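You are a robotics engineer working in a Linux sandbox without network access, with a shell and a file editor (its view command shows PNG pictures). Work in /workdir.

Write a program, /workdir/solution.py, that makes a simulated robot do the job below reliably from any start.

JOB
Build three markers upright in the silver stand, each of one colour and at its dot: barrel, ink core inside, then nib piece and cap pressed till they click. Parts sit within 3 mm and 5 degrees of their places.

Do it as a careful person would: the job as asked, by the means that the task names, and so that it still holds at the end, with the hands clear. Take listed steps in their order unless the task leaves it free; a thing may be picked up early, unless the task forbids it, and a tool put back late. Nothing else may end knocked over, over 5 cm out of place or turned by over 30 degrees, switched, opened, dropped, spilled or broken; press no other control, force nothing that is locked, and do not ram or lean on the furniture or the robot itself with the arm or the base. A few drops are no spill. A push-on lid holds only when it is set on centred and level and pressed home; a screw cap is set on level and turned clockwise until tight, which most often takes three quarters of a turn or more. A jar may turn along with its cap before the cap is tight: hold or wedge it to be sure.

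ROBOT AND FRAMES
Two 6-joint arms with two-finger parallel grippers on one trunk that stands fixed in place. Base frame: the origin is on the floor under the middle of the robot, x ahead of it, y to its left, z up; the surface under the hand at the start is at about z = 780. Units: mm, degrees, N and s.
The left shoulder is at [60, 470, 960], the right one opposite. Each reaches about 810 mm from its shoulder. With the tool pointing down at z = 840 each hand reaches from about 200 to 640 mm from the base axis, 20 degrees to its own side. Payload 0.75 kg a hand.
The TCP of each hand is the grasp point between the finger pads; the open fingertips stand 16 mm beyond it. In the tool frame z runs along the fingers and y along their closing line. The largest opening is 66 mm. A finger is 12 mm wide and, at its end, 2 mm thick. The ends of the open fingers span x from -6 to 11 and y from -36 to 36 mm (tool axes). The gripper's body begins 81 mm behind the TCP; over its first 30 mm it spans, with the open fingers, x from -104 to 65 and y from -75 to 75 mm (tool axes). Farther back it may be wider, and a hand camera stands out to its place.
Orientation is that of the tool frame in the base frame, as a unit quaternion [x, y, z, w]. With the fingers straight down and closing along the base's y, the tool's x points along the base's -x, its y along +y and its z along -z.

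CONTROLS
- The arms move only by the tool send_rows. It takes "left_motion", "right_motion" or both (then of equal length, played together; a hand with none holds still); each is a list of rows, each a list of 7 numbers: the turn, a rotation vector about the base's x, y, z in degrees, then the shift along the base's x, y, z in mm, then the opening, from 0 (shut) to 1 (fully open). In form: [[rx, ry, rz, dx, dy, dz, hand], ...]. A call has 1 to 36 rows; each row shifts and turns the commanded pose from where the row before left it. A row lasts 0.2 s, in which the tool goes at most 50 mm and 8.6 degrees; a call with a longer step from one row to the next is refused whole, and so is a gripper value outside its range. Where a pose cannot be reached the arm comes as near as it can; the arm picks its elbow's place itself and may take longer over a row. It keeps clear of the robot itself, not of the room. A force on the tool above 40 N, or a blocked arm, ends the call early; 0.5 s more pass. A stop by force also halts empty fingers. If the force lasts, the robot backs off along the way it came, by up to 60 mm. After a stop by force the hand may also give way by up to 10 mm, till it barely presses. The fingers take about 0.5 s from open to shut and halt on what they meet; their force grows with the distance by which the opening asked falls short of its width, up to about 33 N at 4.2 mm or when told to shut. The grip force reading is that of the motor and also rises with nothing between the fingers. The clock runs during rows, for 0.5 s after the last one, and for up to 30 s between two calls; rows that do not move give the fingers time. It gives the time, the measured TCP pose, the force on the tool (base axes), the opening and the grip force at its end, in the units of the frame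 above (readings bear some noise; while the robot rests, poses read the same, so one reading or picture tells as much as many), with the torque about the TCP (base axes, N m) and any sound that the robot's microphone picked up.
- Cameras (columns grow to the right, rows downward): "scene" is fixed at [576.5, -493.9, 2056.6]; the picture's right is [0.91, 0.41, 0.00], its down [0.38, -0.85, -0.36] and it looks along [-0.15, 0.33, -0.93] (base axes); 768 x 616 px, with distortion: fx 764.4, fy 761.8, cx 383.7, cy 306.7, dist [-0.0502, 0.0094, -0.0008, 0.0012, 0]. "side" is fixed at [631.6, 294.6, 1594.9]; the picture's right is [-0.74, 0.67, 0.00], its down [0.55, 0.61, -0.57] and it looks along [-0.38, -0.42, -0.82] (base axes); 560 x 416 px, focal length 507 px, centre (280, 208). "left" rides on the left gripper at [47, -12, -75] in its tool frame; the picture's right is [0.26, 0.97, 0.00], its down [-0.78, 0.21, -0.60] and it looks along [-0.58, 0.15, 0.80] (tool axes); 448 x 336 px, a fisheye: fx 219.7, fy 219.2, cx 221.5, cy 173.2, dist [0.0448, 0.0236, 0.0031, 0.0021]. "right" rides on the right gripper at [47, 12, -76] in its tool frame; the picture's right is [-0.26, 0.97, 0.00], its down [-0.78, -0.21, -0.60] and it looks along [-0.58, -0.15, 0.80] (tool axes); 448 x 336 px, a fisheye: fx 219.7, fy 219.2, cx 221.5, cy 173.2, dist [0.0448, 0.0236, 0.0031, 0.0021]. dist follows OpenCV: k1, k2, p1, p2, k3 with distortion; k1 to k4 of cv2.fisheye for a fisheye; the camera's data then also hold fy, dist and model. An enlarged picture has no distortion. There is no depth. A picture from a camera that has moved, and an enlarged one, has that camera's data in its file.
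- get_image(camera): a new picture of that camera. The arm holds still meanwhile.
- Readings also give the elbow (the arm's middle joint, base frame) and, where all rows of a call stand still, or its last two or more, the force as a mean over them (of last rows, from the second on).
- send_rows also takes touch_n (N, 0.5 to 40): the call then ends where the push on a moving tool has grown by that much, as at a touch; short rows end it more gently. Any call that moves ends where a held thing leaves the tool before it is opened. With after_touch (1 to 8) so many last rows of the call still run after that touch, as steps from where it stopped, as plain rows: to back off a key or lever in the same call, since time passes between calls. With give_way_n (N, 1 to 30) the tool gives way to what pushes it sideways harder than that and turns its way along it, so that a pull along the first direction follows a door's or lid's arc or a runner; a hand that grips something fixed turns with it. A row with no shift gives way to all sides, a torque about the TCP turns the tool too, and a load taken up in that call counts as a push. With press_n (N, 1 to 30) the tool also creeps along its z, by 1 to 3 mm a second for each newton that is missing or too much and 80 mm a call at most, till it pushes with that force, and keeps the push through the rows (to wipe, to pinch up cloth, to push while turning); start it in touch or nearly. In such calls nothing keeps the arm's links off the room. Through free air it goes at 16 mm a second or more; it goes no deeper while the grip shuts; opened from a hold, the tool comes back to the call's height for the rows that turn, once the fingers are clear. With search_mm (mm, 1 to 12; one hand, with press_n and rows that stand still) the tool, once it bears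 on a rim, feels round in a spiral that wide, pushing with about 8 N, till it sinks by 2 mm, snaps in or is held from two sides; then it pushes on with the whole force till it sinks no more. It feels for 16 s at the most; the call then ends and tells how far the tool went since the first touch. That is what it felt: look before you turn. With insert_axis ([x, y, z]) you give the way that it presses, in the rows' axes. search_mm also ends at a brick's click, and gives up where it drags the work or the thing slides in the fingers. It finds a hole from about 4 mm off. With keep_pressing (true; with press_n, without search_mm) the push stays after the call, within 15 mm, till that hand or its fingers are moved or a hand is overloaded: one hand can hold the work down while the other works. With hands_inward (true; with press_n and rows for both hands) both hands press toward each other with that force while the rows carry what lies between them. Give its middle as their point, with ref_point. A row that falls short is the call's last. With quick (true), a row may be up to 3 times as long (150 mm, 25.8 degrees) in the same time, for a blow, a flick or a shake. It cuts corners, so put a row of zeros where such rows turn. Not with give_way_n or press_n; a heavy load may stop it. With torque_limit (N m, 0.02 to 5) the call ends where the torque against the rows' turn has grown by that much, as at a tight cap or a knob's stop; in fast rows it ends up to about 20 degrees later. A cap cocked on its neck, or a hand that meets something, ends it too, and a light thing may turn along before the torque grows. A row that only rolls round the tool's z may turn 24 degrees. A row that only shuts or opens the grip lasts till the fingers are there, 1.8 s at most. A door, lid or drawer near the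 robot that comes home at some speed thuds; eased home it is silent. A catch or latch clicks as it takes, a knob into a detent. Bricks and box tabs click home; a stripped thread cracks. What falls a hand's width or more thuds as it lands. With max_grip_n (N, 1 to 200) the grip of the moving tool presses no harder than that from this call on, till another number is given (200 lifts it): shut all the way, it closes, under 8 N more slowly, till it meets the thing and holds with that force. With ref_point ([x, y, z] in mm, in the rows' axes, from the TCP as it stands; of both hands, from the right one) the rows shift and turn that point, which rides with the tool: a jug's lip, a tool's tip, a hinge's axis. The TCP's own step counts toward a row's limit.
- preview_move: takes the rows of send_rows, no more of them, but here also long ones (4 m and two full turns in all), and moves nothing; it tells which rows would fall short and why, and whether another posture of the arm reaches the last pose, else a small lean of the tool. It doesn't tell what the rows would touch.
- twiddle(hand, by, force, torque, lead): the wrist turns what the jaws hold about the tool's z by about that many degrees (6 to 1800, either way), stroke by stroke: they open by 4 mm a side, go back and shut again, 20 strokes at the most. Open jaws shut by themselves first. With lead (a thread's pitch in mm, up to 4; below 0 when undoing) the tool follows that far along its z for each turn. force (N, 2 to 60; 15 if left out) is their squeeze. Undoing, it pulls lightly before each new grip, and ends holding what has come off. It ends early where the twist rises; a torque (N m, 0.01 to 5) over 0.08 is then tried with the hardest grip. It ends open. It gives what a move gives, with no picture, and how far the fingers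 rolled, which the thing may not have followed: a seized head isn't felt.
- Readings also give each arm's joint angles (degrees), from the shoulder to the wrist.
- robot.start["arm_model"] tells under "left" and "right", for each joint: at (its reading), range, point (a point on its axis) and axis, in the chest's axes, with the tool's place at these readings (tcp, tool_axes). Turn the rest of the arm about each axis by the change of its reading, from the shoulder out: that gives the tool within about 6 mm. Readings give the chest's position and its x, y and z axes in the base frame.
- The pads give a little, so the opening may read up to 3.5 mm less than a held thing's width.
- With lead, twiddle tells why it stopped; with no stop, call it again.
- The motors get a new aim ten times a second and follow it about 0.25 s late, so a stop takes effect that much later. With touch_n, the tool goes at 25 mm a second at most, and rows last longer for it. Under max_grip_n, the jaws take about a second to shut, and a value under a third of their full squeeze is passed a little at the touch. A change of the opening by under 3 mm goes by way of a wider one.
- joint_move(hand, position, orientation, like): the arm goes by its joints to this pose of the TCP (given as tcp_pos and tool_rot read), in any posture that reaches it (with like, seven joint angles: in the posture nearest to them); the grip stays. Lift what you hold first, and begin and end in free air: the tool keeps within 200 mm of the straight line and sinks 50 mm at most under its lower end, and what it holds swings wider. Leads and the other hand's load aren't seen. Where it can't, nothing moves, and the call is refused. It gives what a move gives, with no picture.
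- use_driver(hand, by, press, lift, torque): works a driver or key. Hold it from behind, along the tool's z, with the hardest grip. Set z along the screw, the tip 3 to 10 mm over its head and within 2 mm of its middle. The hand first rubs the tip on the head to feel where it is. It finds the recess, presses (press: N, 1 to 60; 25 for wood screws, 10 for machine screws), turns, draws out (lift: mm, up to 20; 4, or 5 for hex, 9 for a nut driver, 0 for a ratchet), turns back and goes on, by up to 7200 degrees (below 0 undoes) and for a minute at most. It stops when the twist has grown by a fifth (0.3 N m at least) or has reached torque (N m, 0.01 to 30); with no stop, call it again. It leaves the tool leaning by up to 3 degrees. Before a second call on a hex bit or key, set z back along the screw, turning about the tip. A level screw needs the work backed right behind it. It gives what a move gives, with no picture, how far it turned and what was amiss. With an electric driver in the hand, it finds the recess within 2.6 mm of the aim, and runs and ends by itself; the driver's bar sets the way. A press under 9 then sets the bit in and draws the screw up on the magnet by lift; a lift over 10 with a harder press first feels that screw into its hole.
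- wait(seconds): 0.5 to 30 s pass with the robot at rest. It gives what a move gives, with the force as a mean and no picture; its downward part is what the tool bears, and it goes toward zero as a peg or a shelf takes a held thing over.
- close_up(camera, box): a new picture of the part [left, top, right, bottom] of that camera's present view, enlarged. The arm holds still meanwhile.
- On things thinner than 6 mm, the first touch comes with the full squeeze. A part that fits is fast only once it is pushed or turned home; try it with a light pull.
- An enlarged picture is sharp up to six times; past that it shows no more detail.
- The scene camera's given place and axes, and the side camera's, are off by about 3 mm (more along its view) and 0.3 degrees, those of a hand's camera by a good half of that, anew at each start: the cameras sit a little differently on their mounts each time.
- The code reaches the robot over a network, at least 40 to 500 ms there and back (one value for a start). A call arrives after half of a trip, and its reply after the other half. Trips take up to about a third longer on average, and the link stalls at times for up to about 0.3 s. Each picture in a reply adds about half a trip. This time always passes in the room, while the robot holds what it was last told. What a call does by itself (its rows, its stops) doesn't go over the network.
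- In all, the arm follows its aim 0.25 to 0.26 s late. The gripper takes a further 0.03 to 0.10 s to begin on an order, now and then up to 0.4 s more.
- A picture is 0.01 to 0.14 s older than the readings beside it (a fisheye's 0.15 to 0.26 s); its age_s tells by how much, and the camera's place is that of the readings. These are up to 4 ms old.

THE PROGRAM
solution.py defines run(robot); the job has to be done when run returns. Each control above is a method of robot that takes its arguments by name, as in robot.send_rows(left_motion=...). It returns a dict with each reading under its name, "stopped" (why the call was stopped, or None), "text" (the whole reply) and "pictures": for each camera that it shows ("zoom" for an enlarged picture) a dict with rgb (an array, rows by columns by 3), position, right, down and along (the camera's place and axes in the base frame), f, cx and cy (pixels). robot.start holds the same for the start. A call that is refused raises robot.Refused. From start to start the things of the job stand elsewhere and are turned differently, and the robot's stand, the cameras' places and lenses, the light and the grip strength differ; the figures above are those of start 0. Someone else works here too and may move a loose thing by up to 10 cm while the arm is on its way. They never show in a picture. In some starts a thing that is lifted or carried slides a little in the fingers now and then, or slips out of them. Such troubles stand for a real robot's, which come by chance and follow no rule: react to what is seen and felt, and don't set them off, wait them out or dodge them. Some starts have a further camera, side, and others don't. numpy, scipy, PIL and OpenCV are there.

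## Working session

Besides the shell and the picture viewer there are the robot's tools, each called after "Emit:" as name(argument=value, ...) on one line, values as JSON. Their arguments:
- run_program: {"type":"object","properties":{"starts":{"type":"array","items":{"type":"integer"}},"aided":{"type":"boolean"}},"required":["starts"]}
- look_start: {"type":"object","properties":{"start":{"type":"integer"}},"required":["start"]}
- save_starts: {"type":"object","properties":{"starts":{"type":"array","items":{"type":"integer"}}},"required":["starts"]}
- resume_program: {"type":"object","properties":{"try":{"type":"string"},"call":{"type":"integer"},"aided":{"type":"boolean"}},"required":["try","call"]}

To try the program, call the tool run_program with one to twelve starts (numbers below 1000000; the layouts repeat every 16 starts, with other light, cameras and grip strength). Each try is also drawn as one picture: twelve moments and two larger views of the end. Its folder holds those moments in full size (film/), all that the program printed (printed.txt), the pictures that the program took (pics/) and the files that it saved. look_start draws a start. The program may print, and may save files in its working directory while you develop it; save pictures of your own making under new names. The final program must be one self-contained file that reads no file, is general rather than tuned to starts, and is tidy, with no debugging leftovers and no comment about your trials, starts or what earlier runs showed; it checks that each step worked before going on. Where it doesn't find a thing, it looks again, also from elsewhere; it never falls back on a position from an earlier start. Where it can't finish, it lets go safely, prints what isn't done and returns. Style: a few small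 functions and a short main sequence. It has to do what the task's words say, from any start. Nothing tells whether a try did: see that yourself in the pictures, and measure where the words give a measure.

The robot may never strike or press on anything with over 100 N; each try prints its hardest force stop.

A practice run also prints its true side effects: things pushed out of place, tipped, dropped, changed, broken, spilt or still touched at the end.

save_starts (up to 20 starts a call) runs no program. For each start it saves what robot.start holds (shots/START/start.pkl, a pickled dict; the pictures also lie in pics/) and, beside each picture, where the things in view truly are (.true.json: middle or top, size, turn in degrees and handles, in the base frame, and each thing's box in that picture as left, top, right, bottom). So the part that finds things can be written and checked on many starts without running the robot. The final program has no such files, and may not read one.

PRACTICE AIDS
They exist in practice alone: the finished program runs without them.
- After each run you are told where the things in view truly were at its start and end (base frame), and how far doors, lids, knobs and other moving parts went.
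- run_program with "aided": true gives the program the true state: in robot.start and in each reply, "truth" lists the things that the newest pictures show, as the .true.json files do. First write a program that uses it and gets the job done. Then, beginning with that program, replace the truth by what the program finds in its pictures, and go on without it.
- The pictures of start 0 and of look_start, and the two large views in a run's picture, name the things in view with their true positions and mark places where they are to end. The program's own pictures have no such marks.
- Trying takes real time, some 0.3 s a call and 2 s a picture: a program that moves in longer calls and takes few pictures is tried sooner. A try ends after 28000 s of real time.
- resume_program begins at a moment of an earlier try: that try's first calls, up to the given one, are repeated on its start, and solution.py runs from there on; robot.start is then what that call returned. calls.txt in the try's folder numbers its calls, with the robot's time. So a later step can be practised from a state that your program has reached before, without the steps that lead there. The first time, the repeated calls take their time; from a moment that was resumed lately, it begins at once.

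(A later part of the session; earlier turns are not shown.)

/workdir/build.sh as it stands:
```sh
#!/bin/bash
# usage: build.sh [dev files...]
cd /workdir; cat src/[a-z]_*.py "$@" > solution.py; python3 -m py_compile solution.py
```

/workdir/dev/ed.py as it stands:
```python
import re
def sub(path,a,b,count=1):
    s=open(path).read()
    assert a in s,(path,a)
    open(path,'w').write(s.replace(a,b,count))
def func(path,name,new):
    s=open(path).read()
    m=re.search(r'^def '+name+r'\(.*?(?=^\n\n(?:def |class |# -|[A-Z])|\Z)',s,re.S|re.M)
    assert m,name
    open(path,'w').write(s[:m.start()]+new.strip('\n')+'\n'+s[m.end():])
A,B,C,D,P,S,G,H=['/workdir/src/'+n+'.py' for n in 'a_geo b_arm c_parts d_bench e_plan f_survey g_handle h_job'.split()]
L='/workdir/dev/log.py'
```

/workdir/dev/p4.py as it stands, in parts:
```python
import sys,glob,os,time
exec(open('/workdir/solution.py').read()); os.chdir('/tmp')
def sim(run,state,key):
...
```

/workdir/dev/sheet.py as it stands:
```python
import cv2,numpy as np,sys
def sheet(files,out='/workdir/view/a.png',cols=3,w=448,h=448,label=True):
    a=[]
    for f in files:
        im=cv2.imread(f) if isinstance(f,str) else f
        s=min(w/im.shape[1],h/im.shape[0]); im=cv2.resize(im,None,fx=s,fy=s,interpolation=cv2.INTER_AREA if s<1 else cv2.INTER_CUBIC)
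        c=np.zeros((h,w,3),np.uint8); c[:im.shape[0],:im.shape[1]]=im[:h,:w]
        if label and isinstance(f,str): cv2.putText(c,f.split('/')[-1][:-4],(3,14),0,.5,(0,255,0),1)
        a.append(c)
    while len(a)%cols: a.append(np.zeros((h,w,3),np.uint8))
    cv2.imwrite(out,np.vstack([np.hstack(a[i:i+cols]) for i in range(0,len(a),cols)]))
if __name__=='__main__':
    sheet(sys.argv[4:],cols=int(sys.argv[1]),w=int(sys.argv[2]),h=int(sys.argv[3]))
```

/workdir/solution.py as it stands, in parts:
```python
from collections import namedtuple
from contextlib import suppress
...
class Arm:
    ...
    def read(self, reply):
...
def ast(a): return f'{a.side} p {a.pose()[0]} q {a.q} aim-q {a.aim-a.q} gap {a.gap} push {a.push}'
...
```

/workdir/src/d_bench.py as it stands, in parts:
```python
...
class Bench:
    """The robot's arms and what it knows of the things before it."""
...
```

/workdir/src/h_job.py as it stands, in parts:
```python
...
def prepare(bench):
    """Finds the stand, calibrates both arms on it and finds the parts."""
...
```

```bash
cd /workdir; ls runs/045_start330/film | tail -4; for r in 302 317 339 330; do echo == $r; W=250 ./lg 045_start$r | grep -E "identify|survey done" | tail -n +14 | grep -v -E "green" | cut -c1-250 | awk 'NR<=10'; done
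```

```text
08_886s.png
09_1038s.png
10_1281s.png
11_1456s.png
== 302
[93 t221 r355] identify red [482.3 113.53] 2421 -> red barrel foot [482.69 89.3 798.44] mid [483.01 139.29 799.43] axis [.01 1. .02] | others [('barrel', False_, .97), ('cap', False_, .94), ('cap', False_, .86), ('cap', True_, .18)]
[93 t221 r355] survey done, missing []
[183 t419 r687] identify purple [487.11 -161.14] 2616 -> purple core foot [456.2 -186.11 795.4] mid [486.81 -161.94 795.26] axis [.78 .62 -0.] | others [('core', False_, 1.0), ('core', False_, 1.0), ('core', True_, .49), ('cap', True_, .35), ('cap', 
[183 t419 r687] survey done, missing []
[207 t472 r772] identify purple [374.33 -204.02] 2646 -> purple core foot [332.7 -207.76 800.07] mid [371.66 -206.87 798.54] axis [1. .02 -.04] | others [('core', False_, 1.0), ('core', False_, 1.0), ('cap', False_, .37), ('cap', False_, .36), ('nib'
[207 t472 r772] survey done, missing []
[269 t607 r989] identify blue [485.53 22.11] 282 -> None | others [('nib', True_, .0)]
[273 t613 r998] identify blue [446.68 151.85] 237 -> blue cap foot [455.69 151.19 798.] mid [438.69 155.31 798.39] axis [-.97 .24 .02] | others [('cap', False_, .71), ('cap', False_, .69), ('nib', False_, .35), ('nib', False_, .3), ('cap', False_, .2
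[277 t620 r1008] identify blue [448.65 161.65] 175 -> None | others [('cap', True_, .23), ('nib', False_, .22), ('nib', False_, .04)]
[281 t628 r1018] identify blue [453.86 142.67] 42 -> blue nib foot [448.29 155.97 792.09] lean [.24 -.1] | others [('nib', True_, .89), ('nib', False_, .4), ('cap', False_, .37), ('cap', False_, .35), ('nib', False_, .3)]
== 317
[138 t365 r583] identify purple [328.73 -326.5] 1422 -> purple cap foot [328.85 -321.06 791.04] lean [.32 -.04] | others [('cap', True_, 1.0), ('barrel', True_, .43), ('nib', True_, .18), ('cap', False_, .13)]
[141 t377 r598] identify purple [455.53 30.19] 1423 -> None | others []
[145 t386 r610] identify purple [455.73 65.2] 1031 -> None | others [('barrel', False_, .46), ('barrel', False_, .46), ('cap', True_, .35), ('cap', True_, .31), ('core', True_, .18)]
[151 t401 r632] identify purple [486.62 39.06] 899 -> None | others [('barrel', False_, .42), ('cap', False_, .35), ('cap', False_, .34), ('barrel', False_, .33), ('barrel', False_, .31)]
[153 t405 r637] identify purple [501.74 -54.69] 184 -> None | others []
[157 t415 r652] identify purple [461.52 70.66] 59 -> None | others [('cap', True_, .55), ('barrel', False_, .47), ('barrel', False_, .46), ('cap', True_, .41), ('barrel', False_, .32)]
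[161 t425 r666] identify purple [570.09 236.97] 2146 -> None | others [('core', False_, .39), ('core', False_, .34), ('core', False_, .32), ('core', False_, .31), ('cap', False_, .23)]
[167 t453 r700] identify purple [482.36 101.35] 479 -> None | others []
[173 t480 r729] identify purple [460.67 90.5] 482 -> None | others []
[173 t480 r729] identify purple [591.85 220.29] 44 -> None | others []
== 339
[120 t305 r487] identify purple [496.82 251.33] 1219 -> purple barrel foot [501.4 221.53 791.05] lean [.33 -.41] | others [('barrel', True_, .98), ('cap', False_, .15), ('cap', False_, .14)]
[120 t305 r487] survey done, missing []
[220 t538 r859] identify purple [494.7 -169.01] 2814 -> None | others [('nib', False_, .2), ('nib', False_, .17), ('cap', True_, .14)]
[223 t549 r871] identify purple [606.45 384.] 3397 -> None | others [('cap', False_, .25), ('cap', False_, .24), ('core', False_, .19), ('core', False_, .16)]
[231 t565 r892] identify purple [623.09 380.9] 614 -> None | others [('core', False_, .33), ('core', False_, .32), ('cap', False_, .25), ('core', False_, .23), ('cap', False_, .23)]
[240 t592 r924] identify purple [509.93 -143.99] 491 -> purple core foot [506.2 -189.99 806.57] mid [510.49 -151.66 800.74] axis [.11 .98 -.15] | others [('core', False_, .74), ('core', False_, .73), ('cap', False_, .47), ('cap', False_, .46), ('nib'
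[240 t592 r924] survey done, missing []
[290 t715 r1102] identify blue [314.62 -203.86] 920 -> blue cap foot [315.16 -203.92 782.06] lean [.18 -.12] | others [('cap', True_, 1.0), ('cap', False_, .21), ('nib', False_, .19), ('cap', False_, .18), ('nib', True_, .18)]
[293 t728 r1114] identify blue [447.55 178.99] 388 -> blue nib foot [447.31 178.18 791.75] lean [.27 -.25] | others [('nib', True_, .78), ('nib', False_, .23), ('cap', True_, .19), ('nib', False_, .17), ('nib', False_, .17)]
[293 t728 r1114] survey done, missing []
== 330
[120 t315 r502] identify purple [412.68 148.01] 1776 -> purple cap foot [408.98 156.04 797.91] mid [412.21 139.25 801.63] axis [.18 -.96 .21] | others [('cap', False_, .88), ('cap', False_, .88), ('cap', False_, .87), ('cap', False_, .86), ('cap', Fa
[124 t325 r518] identify purple [429.66 107.] 1624 -> None | others [('cap', False_, .59), ('cap', False_, .49), ('barrel', False_, .48), ('barrel', False_, .46), ('barrel', False_, .44)]
[128 t334 r530] identify purple [409.9 56.77] 19 -> None | others []
[133 t352 r553] identify purple [303.7 -205.74] 588 -> purple cap foot [301.22 -185.9 791.02] lean [-.01 .15] | others [('cap', True_, 1.0)]
[136 t364 r568] identify purple [462.97 64.08] 455 -> None | others []
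[142 t380 r590] identify purple [406.08 142.96] 2949 -> purple cap foot [405.11 157.75 802.53] mid [406.22 142.36 810.78] axis [.06 -.88 .47] | others [('cap', False_, .88), ('cap', False_, .88), ('cap', False_, .87), ('cap', False_, .85), ('cap', Fa
[144 t386 r597] identify purple [405.55 75.12] 1937 -> None | others []
[149 t405 r621] identify purple [303.99 -190.15] 401 -> purple cap foot [301.12 -186.41 791.03] lean [.16 .13] | others [('cap', True_, 1.0), ('barrel', True_, .44), ('barrel', True_, .43), ('nib', True_, .42), ('core', True_, .29)]
[161 t433 r659] identify purple [304.5 -196.5] 85 -> purple cap foot [326.58 -181.45 797.98] mid [309.52 -185.05 799.45] axis [-.97 -.21 .08] | others [('cap', False_, .91), ('cap', False_, .74), ('nib', True_, .42), ('barrel', False_, .37), ('barrel
[172 t457 r701] identify purple [412.63 148.22] 1793 -> purple cap foot [407.85 157.07 798.22] mid [411.65 140.17 800.72] axis [.22 -.97 .14] | others [('cap', False_, .89), ('cap', False_, .87), ('cap', False_, .86), ('cap', False_, .8), ('cap', Fal
```

```bash
cd /workdir && python3 - <<'E'
exec(open('dev/ed.py').read())
sub(A,'from collections import namedtuple','''"""Builds three markers in the stand: barrel, ink core, nib piece and cap, each colour at its dot.

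The arms are calibrated on the stand's dots and holes, and the parts are found by fitting their outlines in
pictures. One hand then carries a part while the other one watches from the side how it meets its marker.
Units are mm, degrees and N; places are in the base frame unless said otherwise.
"""
from collections import namedtuple''')
E
./build.sh && python3 - <<'E'
import ast,re,collections
s=open('/workdir/solution.py').read(); t=ast.parse(s)
names=collections.Counter(re.findall(r'[A-Za-z_][A-Za-z_0-9]*',re.sub(r'""".*?"""','',s,flags=re.S)))
defs=set()
for n in ast.walk(t):
    if isinstance(n,(ast.FunctionDef,ast.ClassDef)): defs.add(n.name)
    if isinstance(n,ast.Name) and isinstance(n.ctx,ast.Store): defs.add(n.id)
    if isinstance(n,ast.Attribute) and isinstance(n.ctx,ast.Store): defs.add(n.attr)
    if isinstance(n,ast.alias): defs.add(n.asname or n.name)
print('used once:',[d for d in defs if names[d]<2])
for f in ast.walk(t):
    if isinstance(f,ast.FunctionDef):
        st={n.id for n in ast.walk(f) if isinstance(n,ast.Name) and isinstance(n.ctx,ast.Store)}|{a.arg for a in f.args.args}
        ld={n.id for n in ast.walk(f) if isinstance(n,ast.Name) and isinstance(n.ctx,ast.Load)}
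        if u:=st-ld-{'_','self'}: print(f.name,'unused',u)
L=sorted(((f.end_lineno-f.lineno+1,f.name) for f in ast.walk(t) if isinstance(f,ast.FunctionDef)),reverse=True)
print(len(L),L[:6],len(s.splitlines()),max(map(len,s.splitlines())))
print(re.findall(r'.*(?:open\(|pickle|truth|debug|TODO|print\().*',s))
E
cp solution.py old/final_046.py; rm -rf old/src_046; cp -r src old/src_046
```

```text
used once: ['run', '__str__']
148 [(30, 'pick'), (26, 'outline'), (22, 'refine'), (20, 'follow'), (19, 'identify'), (19, 'find_stand')] 1487 120
["            print(f'Trying again: {trouble}.')", "        print(f'Giving up: {trouble}.')", '            print(f\'Not done: the {colour} marker lacks its {", ".join(due)}.\')']
```

Emit:
run_program(starts=[70000,70019,81243,92348,123455,234564,345682,456791])

```text
start 70000: the program ran to its end; ended at 828 s after 345 calls; force stops 0; side effects: none; picture: runs/046_start70000/film.png
truly, at the start (base frame, mm): red marker barrel middle [505.0, 20.0, 841.0], turned -90.0 degrees; red ink core middle [505.0, -372.0, 830.0], turned -90.0 degrees; purple marker barrel middle [505.0, 72.0, 841.0], turned -90.0 degrees; purple ink core middle [505.0, -268.0, 830.0], turned -90.0 degrees; blue marker barrel middle [505.0, -32.0, 841.0], turned -90.0 degrees; blue ink core middle [505.0, -320.0, 830.0], turned -90.0 degrees; red nib piece middle [428.0, 149.0, 786.0], turned -151.0 degrees; red marker cap middle [397.0, -227.0, 808.0], turned -134.0 degrees; purple nib piece middle [387.0, -55.0, 809.0], turned -56.0 degrees; purple marker cap middle [371.0, -313.0, 808.0], turned 104.0 degrees; blue nib piece middle [393.0, -6.0, 809.0], turned 152.0 degrees; blue marker cap middle [416.0, -443.0, 798.0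], turned 62.0 degrees; marker stand middle [465.0, -150.0, 808.0], turned -90.0 degrees; marker parts board middle [450.0, -150.0, 796.0], turned -90.0 degrees; dark green fine tip cap middle [659.0, 72.0, 787.0], turned 54.0 degrees; light green marker middle [676.0, -246.0, 790.0], turned 157.0 degrees
truly, at the end (base frame, mm): red marker barrel middle [473.0, -95.0, 847.0], turned -132.0 degrees; red ink core middle [473.0, -95.0, 848.0], turned -60.0 degrees; purple marker barrel middle [473.0, -150.0, 847.0], turned -151.0 degrees; purple ink core middle [473.0, -149.0, 848.0], turned -86.0 degrees; blue marker barrel middle [473.0, -205.0, 847.0], turned -131.0 degrees; blue ink core middle [473.0, -206.0, 848.0], turned -81.0 degrees; red nib piece middle [473.0, -95.0, 907.0], turned -37.0 degrees; red marker cap middle [473.0, -95.0, 919.0], turned -168.0 degrees; purple nib piece middle [473.0, -150.0, 907.0], turned -64.0 degrees; purple marker cap middle [473.0, -150.0, 919.0], turned 113.0 degrees; blue nib piece middle [473.0, -205.0, 907.0], turned 122.0 degrees; blue marker cap middle [473.0, -205.0, 919.0], turned 82.0 degrees; spray button middle [630.0, 425.0, 892.0], slid to -0.0 (shut 0.0, open 6.0)
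truly, parts that move: spray button slides from 0 (shut) to 6 (open) mm: -0 at the start, -0 to -0 on the way, -0 at the end

start 70019: the program ran to its end; ended at 871 s after 352 calls; force stops 0; side effects: none; picture: runs/046_start70019/film.png
truly, at the start (base frame, mm): red marker barrel middle [505.0, 170.0, 841.0], turned -90.0 degrees; red ink core middle [505.0, -222.0, 830.0], turned -90.0 degrees; purple marker barrel middle [505.0, 222.0, 841.0], turned -90.0 degrees; purple ink core middle [505.0, -118.0, 830.0], turned -90.0 degrees; blue marker barrel middle [505.0, 118.0, 841.0], turned -90.0 degrees; blue ink core middle [505.0, -170.0, 830.0], turned -90.0 degrees; red nib piece middle [435.0, 306.0, 786.0], turned 23.0 degrees; red marker cap middle [328.0, -133.0, 798.0], turned 1.0 degrees; purple nib piece middle [364.0, 109.0, 809.0], turned -105.0 degrees; purple marker cap middle [332.0, -179.0, 787.0], turned 91.0 degrees; blue nib piece middle [445.0, 196.0, 809.0], turned -68.0 degrees; blue marker cap middle [320.0, -202.0, 798.0], turned 91.0 degrees; marker stand middle [465.0, 0.0, 808.0], turned -90.0 degrees; marker parts board middle [450.0, 0.0, 796.0], turned -90.0 degrees
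truly, at the end (base frame, mm): red marker barrel middle [473.0, 55.0, 847.0], turned -120.0 degrees; red ink core middle [473.0, 55.0, 848.0], turned -132.0 degrees; purple marker barrel middle [473.0, 0.0, 847.0], turned -42.0 degrees; purple ink core middle [473.0, 0.0, 848.0], turned -97.0 degrees; blue marker barrel middle [473.0, -55.0, 847.0], turned -10.0 degrees; blue ink core middle [473.0, -55.0, 848.0], turned -94.0 degrees; red nib piece middle [473.0, 55.0, 907.0], turned 146.0 degrees; red marker cap middle [473.0, 55.0, 919.0], turned 11.0 degrees; purple nib piece middle [473.0, 0.0, 907.0], turned -115.0 degrees; purple marker cap middle [473.0, 0.0, 919.0], turned -21.0 degrees; blue nib piece middle [473.0, -55.0, 907.0], turned -157.0 degrees; blue marker cap middle [473.0, -55.0, 919.0], turned 31.0 degrees; stamp cleaner spray middle [630.0, 575.0, 830.0], turned -90.0 degrees
truly, parts that move: spray button slides from 0 (shut) to 6 (open) mm: -0 at the start, -0 to -0 on the way, -0 at the end

start 81243: the program ran to its end; ended at 915 s after 378 calls; force stops 0; side effects: none; picture: runs/046_start81243/film.png
truly, at the start (base frame, mm): red marker barrel middle [455.0, 20.0, 841.0], turned -90.0 degrees; red ink core middle [455.0, -372.0, 830.0], turned -90.0 degrees; purple marker barrel middle [455.0, 72.0, 841.0], turned -90.0 degrees; purple ink core middle [455.0, -268.0, 830.0], turned -90.0 degrees; blue marker barrel middle [455.0, -32.0, 841.0], turned -90.0 degrees; blue ink core middle [455.0, -320.0, 830.0], turned -90.0 degrees; red nib piece middle [302.0, 75.0, 809.0], turned -53.0 degrees; red marker cap middle [316.0, -226.0, 808.0], turned 148.0 degrees; purple nib piece middle [307.0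, -121.0, 809.0], turned 82.0 degrees; purple marker cap middle [282.0, -296.0, 787.0], turned -90.0 degrees; blue nib piece middle [321.0, 41.0, 809.0], turned -147.0 degrees; blue marker cap middle [366.0, -420.0, 787.0], turned -5.0 degrees; marker stand middle [415.0, -150.0, 808.0], turned -90.0 degrees; marker parts board middle [400.0, -150.0, 796.0], turned -90.0 degrees; light green marker middle [626.0, -246.0, 790.0], turned 157.0 degrees; grid paper pad middle [646.0, -158.0, 782.0], turned -92.0 degrees
truly, at the end (base frame, mm): red marker barrel middle [423.0, -95.0, 847.0], turned -120.0 degrees; red ink core middle [423.0, -95.0, 848.0], turned -51.0 degrees; purple marker barrel middle [423.0, -150.0, 847.0], turned -143.0 degrees; purple ink core middle [423.0, -151.0, 848.0], turned -82.0 degrees; blue marker barrel middle [423.0, -205.0, 847.0], turned -112.0 degrees; blue ink core middle [422.0, -205.0, 848.0], turned -78.0 degrees; red nib piece middle [423.0, -95.0, 907.0], turned -74.0 degrees; red marker cap middle [423.0, -95.0, 919.0], turned 148.0 degrees; purple nib piece middle [423.0, -150.0, 907.0], turned 73.0 degrees; purple marker cap middle [423.0, -150.0, 919.0], turned 88.0 degrees; blue nib piece middle [423.0, -205.0, 907.0], turned -180.0 degrees; blue marker cap middle [423.0, -205.0, 919.0], turned 43.0 degrees; spray button middle [580.0, 425.0, 892.0], slid to -0.0 (shut 0.0, open 6.0); gift box middle [575.0, 590.0, 800.0], turned -84.0 degrees; green card strip middle [590.0, -560.0, 780.0]; dotted embossing plate middle [575.0, -725.0, 783.0], turned -88.0 degrees
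truly, parts that move: spray button slides from 0 (shut) to 6 (open) mm: -0 at the start, -0 to -0 on the way, -0 at the end

start 92348: the program ran to its end; ended at 940 s after 341 calls; force stops 0; side effects: none; picture: runs/046_start92348/film.png
truly, at the start (base frame, mm): red marker barrel middle [555.0, 120.0, 841.0], turned -90.0 degrees; red ink core middle [555.0, -272.0, 830.0], turned -90.0 degrees; purple marker barrel middle [555.0, 172.0, 841.0], turned -90.0 degrees; purple ink core middle [555.0, -168.0, 830.0], turned -90.0 degrees; blue marker barrel middle [555.0, 68.0, 841.0], turned -90.0 degrees; blue ink core middle [555.0, -220.0, 830.0], turned -90.0 degrees; red nib piece middle [487.0, 198.0, 809.0], turned 107.0 degrees; red marker cap middle [421.0, -101.0, 808.0], turned -116.0 degrees; purple nib piece middle [452.0, -23.0, 809.0], turned -173.0 degrees; purple marker cap middle [372.0, -189.0, 798.0], turned 136.0 degrees; blue nib piece middle [392.0, 84.0, 798.0], turned 81.0 degrees; blue marker cap middle [387.0, -308.0, 787.0], turned -56.0 degrees; marker stand middle [515.0, -50.0, 808.0], turned -90.0 degrees; marker parts board middle [500.0, -50.0, 796.0], turned -90.0 degrees; dark green fine tip cap middle [709.0, 172.0, 787.0], turned 54.0 degrees; stamp scrubber middle [675.0, 390.0, 786.0], turned -88.0 degrees
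truly, at the end (base frame, mm): red marker barrel middle [523.0, 5.0, 847.0], turned -116.0 degrees; red ink core middle [524.0, 5.0, 848.0], turned -104.0 degrees; purple marker barrel middle [523.0, -50.0, 847.0], turned -140.0 degrees; purple ink core middle [523.0, -50.0, 848.0], turned -91.0 degrees; blue marker barrel middle [523.0, -105.0, 847.0], turned -32.0 degrees; blue ink core middle [522.0, -106.0, 848.0], turned -97.0 degrees; red nib piece middle [523.0, 5.0, 907.0], turned 39.0 degrees; red marker cap middle [523.0, 5.0, 919.0], turned -106.0 degrees; purple nib piece middle [523.0, -50.0, 907.0], turned -151.0 degrees; purple marker cap middle [523.0, -50.0, 919.0], turned 75.0 degrees; blue nib piece middle [523.0, -105.0, 907.0], turned 60.0 degrees; blue marker cap middle [387.0, -308.0, 787.0], turned -56.0 degrees; spray button middle [680.0, 525.0, 892.0], slid to -0.0 (shut 0.0, open 6.0)
truly, parts that move: spray button slides from 0 (shut) to 6 (open) mm: -0 at the start, -0 to -0 on the way, -0 at the end
Not done: the blue marker lacks its cap.

start 123455: the program ran to its end; ended at 931 s after 381 calls; force stops 1, the hardest at 40 N; side effects: none; picture: runs/046_start123455/film.png
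truly, at the start (base frame, mm): red marker barrel middle [505.0, 70.0, 841.0], turned -90.0 degrees; red ink core middle [505.0, -322.0, 830.0], turned -90.0 degrees; purple marker barrel middle [505.0, 122.0, 841.0], turned -90.0 degrees; purple ink core middle [505.0, -218.0, 830.0], turned -90.0 degrees; blue marker barrel middle [505.0, 18.0, 841.0], turned -90.0 degrees; blue ink core middle [505.0, -270.0, 830.0], turned -90.0 degrees; red nib piece middle [417.0, 161.0, 790.0], turned 58.0 degrees; red marker cap middle [381.0, -175.0, 808.0], turned -32.0 degrees; purple nib piece middle [434.0, 52.0, 809.0], turned 38.0 degrees; purple marker cap middle [328.0, -267.0, 798.0], turned -97.0 degrees; blue nib piece middle [393.0, 92.0, 809.0], turned 93.0 degrees; blue marker cap middle [391.0, -383.0, 798.0], turned -166.0 degrees; marker stand middle [465.0, -100.0, 808.0], turned -90.0 degrees; marker parts board middle [450.0, -100.0, 796.0], turned -90.0 degrees; light green marker middle [676.0, -196.0, 790.0], turned 157.0 degrees; grid paper pad middle [696.0, -108.0, 782.0], turned -92.0 degrees
truly, at the end (base frame, mm): red marker barrel middle [473.0, -45.0, 847.0], turned -121.0 degrees; red ink core middle [472.0, -46.0, 848.0], turned -24.0 degrees; purple marker barrel middle [473.0, -100.0, 847.0], turned 19.0 degrees; purple ink core middle [474.0, -101.0, 848.0], turned -77.0 degrees; blue marker barrel middle [473.0, -155.0, 847.0], turned -154.0 degrees; blue ink core middle [473.0, -155.0, 848.0], turned -69.0 degrees; red nib piece middle [473.0, -45.0, 907.0], turned 85.0 degrees; red marker cap middle [473.0, -45.0, 919.0], turned 30.0 degrees; purple nib piece middle [473.0, -100.0, 907.0], turned 29.0 degrees; purple marker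 cap middle [473.0, -100.0, 919.0], turned -31.0 degrees; blue nib piece middle [473.0, -155.0, 907.0], turned 31.0 degrees; blue marker cap middle [473.0, -155.0, 919.0], turned -104.0 degrees; spray button middle [630.0, 475.0, 892.0], slid to -0.0 (shut 0.0, open 6.0); gift box lid middle [625.0, 640.0, 816.0], turned -84.0 degrees; gift box middle [625.0, 640.0, 800.0], turned -84.0 degrees; stamp cleaner spray middle [630.0, 475.0, 830.0], turned -90.0 degrees
truly, parts that move: spray button slides from 0 (shut) to 6 (open) mm: -0 at the start, -0 to -0 on the way, -0 at the end
Trying again: stopped in row 1 (right hand): the force on the tool passed its limit at 40 N (the readings are from after the stop); the commanded pose is now the measured one.

start 234564: the program ran to its end; ended at 845 s after 355 calls; force stops 0; side effects: none; picture: runs/046_start234564/film.png
truly, at the start (base frame, mm): red marker barrel middle [505.0, 120.0, 841.0], turned -90.0 degrees; red ink core middle [505.0, -272.0, 830.0], turned -90.0 degrees; purple marker barrel middle [505.0, 172.0, 841.0], turned -90.0 degrees; purple ink core middle [505.0, -168.0, 830.0], turned -90.0 degrees; blue marker barrel middle [505.0, 68.0, 841.0], turned -90.0 degrees; blue ink core middle [505.0, -220.0, 830.0], turned -90.0 degrees; red nib piece middle [364.0, 195.0, 809.0], turned -16.0 degrees; red marker cap middle [388.0, -114.0, 808.0], turned 32.0 degrees; purple nib piece middle [356.0, -8.0, 809.0], turned -166.0 degrees; purple marker cap middle [428.0, -193.0, 808.0], turned -51.0 degrees; blue nib piece middle [434.0, 112.0, 809.0], turned -122.0 degrees; blue marker cap middle [404.0, -330.0, 798.0], turned -131.0 degrees; marker stand middle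 [465.0, -50.0, 808.0], turned -90.0 degrees; marker parts board middle [450.0, -50.0, 796.0], turned -90.0 degrees; dark green fine tip cap middle [659.0, 172.0, 787.0], turned 54.0 degrees; stamp scrubber middle [625.0, 390.0, 786.0], turned -88.0 degrees
truly, at the end (base frame, mm): red marker barrel middle [473.0, 5.0, 847.0], turned -119.0 degrees; red ink core middle [472.0, 5.0, 848.0], turned -106.0 degrees; purple marker barrel middle [473.0, -50.0, 847.0], turned -134.0 degrees; purple ink core middle [473.0, -50.0, 848.0], turned -72.0 degrees; blue marker barrel middle [473.0, -105.0, 847.0], turned -22.0 degrees; blue ink core middle [472.0, -105.0, 848.0], turned -83.0 degrees; red nib piece middle [473.0, 5.0, 907.0], turned -83.0 degrees; red marker cap middle [473.0, 5.0, 919.0], turned -8.0 degrees; purple nib piece middle [473.0, -50.0, 907.0], turned 174.0 degrees; purple marker cap middle [473.0, -50.0, 919.0], turned -86.0 degrees; blue nib piece middle [473.0, -105.0, 907.0], turned -83.0 degrees; blue marker cap middle [473.0, -105.0, 919.0], turned -162.0 degrees
truly, parts that move: spray button slides from 0 (shut) to 6 (open) mm: -0 at the start, -0 to -0 on the way, -0 at the end

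start 345682: the program ran to its end; ended at 968 s after 357 calls; force stops 0; side effects: none; picture: runs/046_start345682/film.png
truly, at the start (base frame, mm): red marker barrel middle [455.0, 70.0, 841.0], turned -90.0 degrees; red ink core middle [455.0, -322.0, 830.0], turned -90.0 degrees; purple marker barrel middle [455.0, 122.0, 841.0], turned -90.0 degrees; purple ink core middle [455.0, -218.0, 830.0], turned -90.0 degrees; blue marker barrel middle [455.0, 18.0, 841.0], turned -90.0 degrees; blue ink core middle [455.0, -270.0, 830.0], turned -90.0 degrees; red nib piece middle [317.0, 96.0, 809.0], turned 65.0 degrees; red marker cap middle [325.0, -214.0, 808.0], turned -105.0 degrees; purple nib piece middle [293.0, 39.0, 798.0], turned 17.0 degrees; purple marker cap middle [358.0, -287.0, 808.0], turned -170.0 degrees; blue nib piece middle [355.0, 70.0, 812.0], turned -90.0 degrees; blue marker cap middle [319.0, -414.0, 798.0], turned 36.0 degrees; marker stand middle [415.0, -100.0, 808.0], turned -90.0 degrees; marker parts board middle [400.0, -100.0, 796.0], turned -90.0 degrees; dark green fine tip cap middle [609.0, 122.0, 787.0], turned 54.0 degrees; white card panel middle [598.0, -395.0, 780.0]
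truly, at the end (base frame, mm): red marker barrel middle [423.0, -45.0, 847.0], turned -119.0 degrees; red ink core middle [423.0, -45.0, 848.0], turned -96.0 degrees; purple marker barrel middle [423.0, -100.0, 847.0], turned -120.0 degrees; purple ink core middle [423.0, -100.0, 848.0], turned -72.0 degrees; blue marker barrel middle [423.0, -155.0, 847.0], turned -60.0 degrees; blue ink core middle [422.0, -156.0, 848.0], turned -80.0 degrees; red nib piece middle [423.0, -45.0, 907.0], turned 46.0 degrees; red marker cap middle [423.0, -45.0, 919.0], turned -155.0 degrees; purple nib piece middle [423.0, -100.0, 907.0], turned -4.0 degrees; purple marker cap middle [423.0, -100.0, 919.0], turned 160.0 degrees; blue nib piece middle [423.0, -155.0, 907.0], turned -107.0 degrees; blue marker cap middle [423.0, -155.0, 919.0], turned 57.0 degrees; dotted embossing plate middle [575.0, -675.0, 783.0], turned -88.0 degrees; green card strip middle [590.0, -510.0, 780.0]
truly, parts that move: spray button slides from 0 (shut) to 6 (open) mm: -0 at the start, -0 to -0 on the way, -0 at the end

start 456791: the program ran to its end; ended at 840 s after 340 calls; force stops 0; side effects: none; picture: runs/046_start456791/film.png
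truly, at the start (base frame, mm): red marker barrel middle [455.0, 220.0, 841.0], turned -90.0 degrees; red ink core middle [455.0, -172.0, 830.0], turned -90.0 degrees; purple marker barrel middle [455.0, 272.0, 841.0], turned -90.0 degrees; purple ink core middle [455.0, -68.0, 830.0], turned -90.0 degrees; blue marker barrel middle [455.0, 168.0, 841.0], turned -90.0 degrees; blue ink core middle [455.0, -120.0, 830.0], turned -90.0 degrees; red nib piece middle [279.0, 254.0, 798.0], turned 50.0 degrees; red marker cap middle [338.0, -64.0, 808.0], turned 7.0 degrees; purple nib piece middle [337.0, 87.0, 809.0], turned -116.0 degrees; purple marker cap middle [275.0, -89.0, 798.0], turned 52.0 degrees; blue nib piece middle [367.0, 199.0, 809.0], turned 61.0 degrees; blue marker cap middle [274.0, -231.0, 798.0], turned -159.0 degrees; marker stand middle [415.0, 50.0, 808.0], turned -90.0 degrees; marker parts board middle [400.0, 50.0, 796.0], turned -90.0 degrees; dark green fine tip cap middle [609.0, 272.0, 787.0], turned 54.0 degrees; dark green marker middle [671.0, 228.0, 787.0], turned -126.0 degrees
truly, at the end (base frame, mm): red marker barrel middle [423.0, 105.0, 847.0], turned -112.0 degrees; red ink core middle [423.0, 105.0, 848.0], turned 3.0 degrees; purple marker barrel middle [423.0, 50.0, 847.0], turned -115.0 degrees; purple ink core middle [423.0, 50.0, 848.0], turned -49.0 degrees; blue marker barrel middle [423.0, -5.0, 847.0], turned -108.0 degrees; blue ink core middle [424.0, -5.0, 848.0], turned -75.0 degrees; red nib piece middle [423.0, 105.0, 907.0], turned 52.0 degrees; red marker cap middle [423.0, 105.0, 919.0], turned 6.0 degrees; purple nib piece middle [423.0, 50.0, 907.0], turned -116.0 degrees; purple marker cap middle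 [423.0, 50.0, 919.0], turned 72.0 degrees; blue nib piece middle [423.0, -5.0, 907.0], turned 101.0 degrees; blue marker cap middle [423.0, -5.0, 919.0], turned -93.0 degrees; dotted embossing plate middle [575.0, -525.0, 783.0], turned -88.0 degrees; stamp scrubber middle [575.0, 490.0, 786.0], turned -88.0 degrees
```

```bash
cd /workdir; ls runs/046_start92348 runs/046_start92348/pics | head -150 | tr '\n' ' '; echo; tail -n +45 runs/046_start92348/calls.txt | head -50 | tr '\n' ';'; echo; grep -n -B3 -A6 joint_move runs/046_start123455/calls.txt | tail -40 | tr '\n' ';'
```

```text
runs/046_start92348: calls.txt film film.png pics printed.txt solution.py  runs/046_start92348/pics: 000_left.json 000_left.png 000_right.json 000_right.png 000_scene.json 000_scene.png 000_side.json 000_side.png 007_scene.json 007_scene.png 008_zoom.json 008_zoom.png 011_left.json 011_left.png 014_left.json 014_left.png 017_left.json 017_left.png 020_left.json 020_left.png 023_left.json 023_left.png 025_left.json 025_left.png 028_left.json 028_left.png 033_right.json 033_right.png 035_right.json 035_right.png 039_right.json 039_right.png 042_right.json 042_right.png 045_right.json 045_right.png 048_right.json 048_right.png 051_right.json 051_right.png 054_right.json 054_right.png 057_zoom.json 057_zoom.png 058_zoom.json 058_zoom.png 059_zoom.json 059_zoom.png 060_zoom.json 060_zoom.png 061_zoom.json 061_zoom.png 062_zoom.json 062_zoom.png 065_zoom.json 065_zoom.png 067_zoom.json 067_zoom.png 070_zoom.json 070_zoom.png 072_zoom.json 072_zoom.png 075_zoom.json 075_zoom.png 077_zoom.json 077_zoom.png 080_zoom.json 080_zoom.png 082_zoom.json 082_zoom.png 086_zoom.json 086_zoom.png 089_zoom.json 089_zoom.png 091_zoom.json 091_zoom.png 095_zoom.json 095_zoom.png 099_zoom.json 099_zoom.png 101_zoom.json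 101_zoom.png 104_zoom.json 104_zoom.png 106_zoom.json 106_zoom.png 108_zoom.json 108_zoom.png 118_zoom.json 118_zoom.png 119_zoom.json 119_zoom.png 128_zoom.json 128_zoom.png 129_zoom.json 129_zoom.png 134_zoom.json 134_zoom.png 138_zoom.json 138_zoom.png 146_zoom.json 146_zoom.png 149_zoom.json 149_zoom.png 150_zoom.json 150_zoom.png 156_zoom.json 156_zoom.png 157_zoom.json 157_zoom.png 161_zoom.json 161_zoom.png 165_zoom.json 165_zoom.png 174_zoom.json 174_zoom.png 178_zoom.json 178_zoom.png 179_zoom.json 179_zoom.png 187_zoom.json 187_zoom.png 188_zoom.json 188_zoom.png 193_zoom.json 193_zoom.png 197_zoom.json 197_zoom.png 206_zoom.json 206_zoom.png 207_zoom.json 207_zoom.png 214_zoom.json 214_zoom.png 215_zoom.json 215_zoom.png 219_zoom.json 219_zoom.png 223_zoom.json 223_zoom.png 231_zoom.json 
45 140.0 s send_rows;46 140.4 s close_up;47 144.4 s send_rows;48 144.8 s close_up;49 149.8 s send_rows;50 150.2 s close_up;51 155.0 s send_rows;52 155.4 s close_up;53 160.3 s send_rows;54 160.7 s close_up;55 165.7 s send_rows;56 166.1 s close_up;57 170.5 s send_rows;58 170.9 s close_up;59 176.1 s send_rows;60 176.5 s close_up;61 184.6 s send_rows;62 190.3 s send_rows;63 190.7 s close_up;64 195.5 s send_rows;65 195.9 s close_up;66 200.6 s send_rows;67 201.0 s close_up;68 207.7 s send_rows;69 214.0 s send_rows;70 214.4 s close_up;71 222.7 s send_rows;72 228.2 s send_rows;73 228.6 s close_up;74 233.9 s send_rows;75 234.3 s close_up;76 238.3 s send_rows;77 238.7 s close_up;78 243.6 s send_rows;79 243.9 s close_up;80 249.8 s send_rows;81 250.2 s close_up;82 252.6 s send_rows;83 255.9 s send_rows;84 258.0 s send_rows;85 259.7 s send_rows;86 262.6 s send_rows;87 268.6 s send_rows;88 274.4 s send_rows;89 274.8 s close_up;90 275.4 s close_up;91 278.6 s send_rows;92 280.9 s send_rows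;93 283.2 s send_rows;94 285.6 s send_rows;
1:1 0.9 s joint_move;2:2 1.8 s joint_move;3-3 8.5 s send_rows;4-4 14.6 s send_rows;5-5 14.8 s get_image;6-6 15.1 s close_up;7-7 21.6 s send_rows;8-8 21.8 s get_image;--;312-312 767.5 s send_rows;313-313 769.5 s send_rows;314-314 770.5 s send_rows;315:315 771.5 s joint_move;316:316 772.3 s joint_move;317-317 781.6 s send_rows;318-318 783.9 s send_rows;319-319 786.8 s send_rows;320-320 788.5 s send_rows;321-321 790.0 s send_rows;322-322 791.5 s send_rows;
```

View /workdir/runs/046_start92348/film.png

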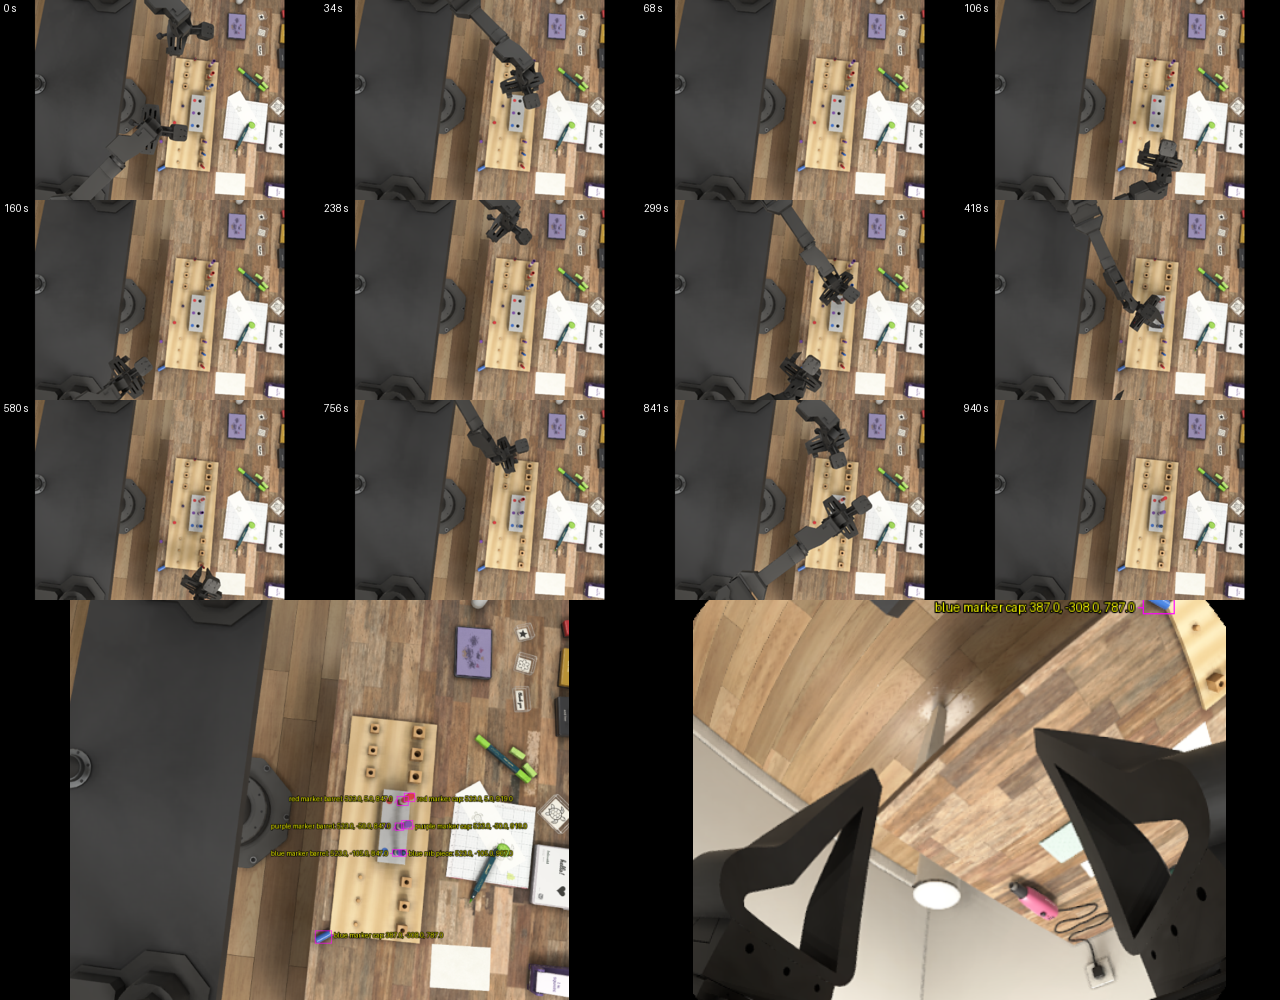

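```bash
cd /workdir && cat > dev/only_prepare.py <<'E'

def _run(robot):
    bench=Bench(robot); prepare(bench)
E
python3 dev/brief.py 038_start12 | grep -E "cap" | cut -c1-200; grep -h "PICK.*blue cap" runs/*/log.txt | grep mid | cut -c1-220; python3 dev/sheet.py 4 448 448 runs/046_start92348/pics/0{65,67,70,72,75,77,80,82}_zoom.png; ./build.sh dev/log.py dev/only_prepare.py
```

```text
 ids end shades [76. 79. 82.] 179.0 cap~1.0 cap1.0 core1.0 core1.0 core1.0 cap1.0 nib.95 barrel.98 barrel.97 barrel.99 nib.79 nib.88 , missing []
 301 t718 R c1.7 purple cap g38 s1.00 u2 l0.4 gap13.1 | m.98/1/1 u1 l1.6 k.97 in snap p4 ok1.00/4.
 326 t777 L c2.2 red cap g38 s.85 u1 l-1.8 gap13.0 | m1.00/2/2 u3 l2.9 NO m.98/1/2 u1 l-3.0 k.97 in snap p4 ok1.00/5.
 358 t848 R c12.7 blue cap~ g-75 s1.00 u1 l1.6 l1.5 l1.1 gap13.1 | m1.00/0/2 u1 l-1.1 k.90 in snap p3 ok1.00/4.
[357 t886 r1198] PICK right cost 11.1 blue cap foot [ 373.46 -405.46  787.87] mid [ 372.43 -422.92  787.45] axis [-0.06 -1.   -0.02] grasp tilt 60 TRUE [366.0, -420.0, 787.0] tilt 90
[358 t848 r985] PICK right cost 12.7  blue cap foot [ 405.13 -296.88  789.35] mid [ 390.67 -306.72  789.98] axis [-0.83 -0.56  0.04] grasp tilt -75 TRUE [387.0, -308.0, 787.0] tilt 90
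[335 t899 r1512] PICK right cost 8.5  blue cap foot [ 370.59 -401.22  790.31] mid [ 369.81 -418.68  789.61] axis [-0.04 -1.   -0.04] grasp tilt 53 TRUE [366.0, -420.0, 787.0] tilt 90
[309 t735 r2515] PICK right cost 9.8  blue cap foot [ 372.67 -405.9   789.42] mid [ 371.92 -423.37  788.69] axis [-0.04 -1.   -0.04] grasp tilt 53 
[334 t870 r3077] PICK right cost 12.7  blue cap foot [ 397.51 -300.77  789.83] mid [ 383.09 -310.68  790.22] axis [-0.82 -0.57  0.02] grasp tilt -82 
[327 t864 r3091] PICK right cost 12.7  blue cap foot [ 399.51 -301.6   790.11] mid [ 385.07 -311.49  790.35] axis [-0.82 -0.57  0.01] grasp tilt -82 
[547 t1254 r1900] PICK right cost 9.7  blue cap foot [ 412.82 -185.41  800.09] mid [ 396.13 -190.65  800.66] axis [-0.95 -0.3   0.03] grasp tilt 45 TRUE [395.0, -186.0, 798.0] tilt 90
[329 t735 r1191] PICK left cost 12.6  blue cap foot [455.69 151.19 798.  ] mid [438.69 155.31 798.39] axis [-0.97  0.24  0.02] grasp tilt 68 TRUE [432.0, -205.0, 808.0] tilt 0
```

View /workdir/view/a.png

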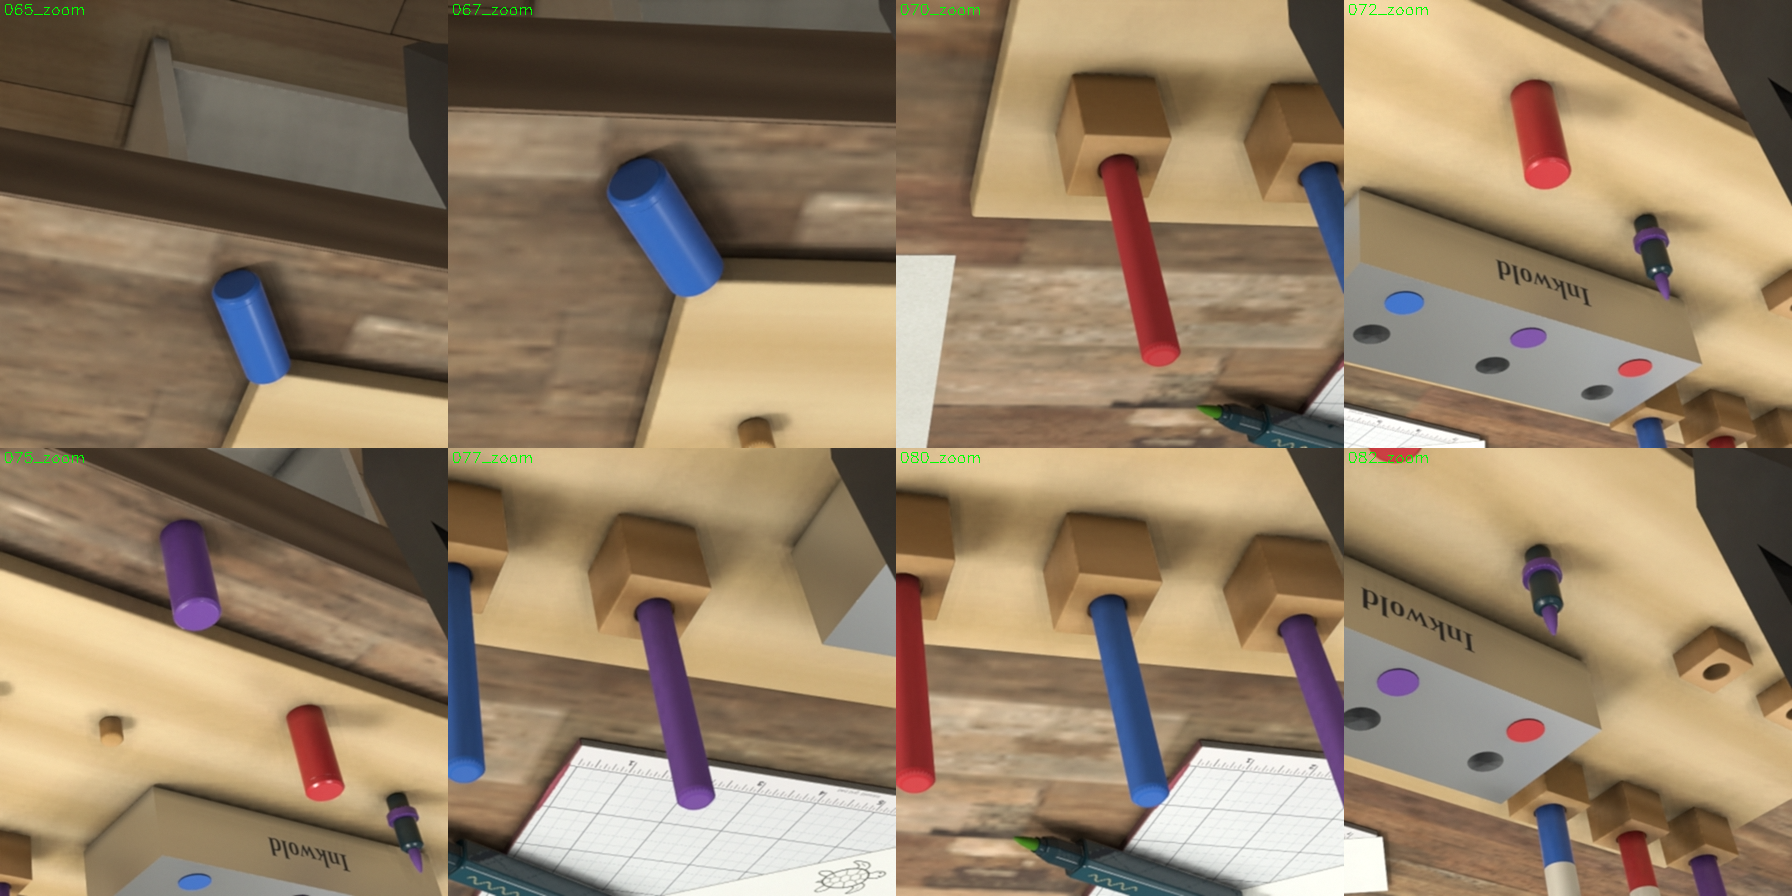

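Emit:
run_program(starts=[92348], aided=true)

```text
start 92348: the program ran to its end; ended at 223 s after 75 calls; force stops 0; side effects: none; picture: runs/047_start92348/film.png
truly, at the start (base frame, mm): red marker barrel middle [555.0, 120.0, 841.0], turned -90.0 degrees; red ink core middle [555.0, -272.0, 830.0], turned -90.0 degrees; purple marker barrel middle [555.0, 172.0, 841.0], turned -90.0 degrees; purple ink core middle [555.0, -168.0, 830.0], turned -90.0 degrees; blue marker barrel middle [555.0, 68.0, 841.0], turned -90.0 degrees; blue ink core middle [555.0, -220.0, 830.0], turned -90.0 degrees; red nib piece middle [487.0, 198.0, 809.0], turned 107.0 degrees; red marker cap middle [421.0, -101.0, 808.0], turned -116.0 degrees; purple nib piece middle [452.0, -23.0, 809.0], turned -173.0 degrees; purple marker cap middle [372.0, -189.0, 798.0], turned 136.0 degrees; blue nib piece middle [392.0, 84.0, 798.0], turned 81.0 degrees; blue marker cap middle [387.0, -308.0, 787.0], turned -56.0 degrees; marker stand middle [515.0, -50.0, 808.0], turned -90.0 degrees; marker parts board middle [500.0, -50.0, 796.0], turned -90.0 degrees; dark green fine tip cap middle [709.0, 172.0, 787.0], turned 54.0 degrees; stamp scrubber middle [675.0, 390.0, 786.0], turned -88.0 degrees
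truly, at the end (base frame, mm): red marker barrel middle [555.0, 120.0, 841.0], turned -90.0 degrees; red ink core middle [555.0, -272.0, 830.0], turned -90.0 degrees; purple marker barrel middle [555.0, 172.0, 841.0], turned -90.0 degrees; purple ink core middle [555.0, -168.0, 830.0], turned -90.0 degrees; blue marker barrel middle [555.0, 68.0, 841.0], turned -90.0 degrees; blue ink core middle [555.0, -220.0, 830.0], turned -90.0 degrees; red nib piece middle [487.0, 198.0, 809.0], turned 107.0 degrees; red marker cap middle [421.0, -101.0, 808.0], turned -116.0 degrees; purple nib piece middle [452.0, -23.0, 809.0], turned -173.0 degrees; purple marker cap middle [372.0, -189.0, 798.0], turned 136.0 degrees; blue nib piece middle [392.0, 84.0, 798.0], turned 81.0 degrees; blue marker cap middle [387.0, -308.0, 787.0], turned -56.0 degrees; marker stand middle [515.0, -50.0, 808.0], turned -90.0 degrees; marker parts board middle [500.0, -50.0, 796.0], turned -90.0 degrees; dark green fine tip cap middle [709.0, 172.0, 787.0], turned 54.0 degrees; dark green marker middle [771.0, 128.0, 787.0], turned -126.0 degrees
truly, parts that move: spray button slides from 0 (shut) to 6 (open) mm: -0 at the start, -0 to -0 on the way, -0 at the end
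37 38 223 283
```

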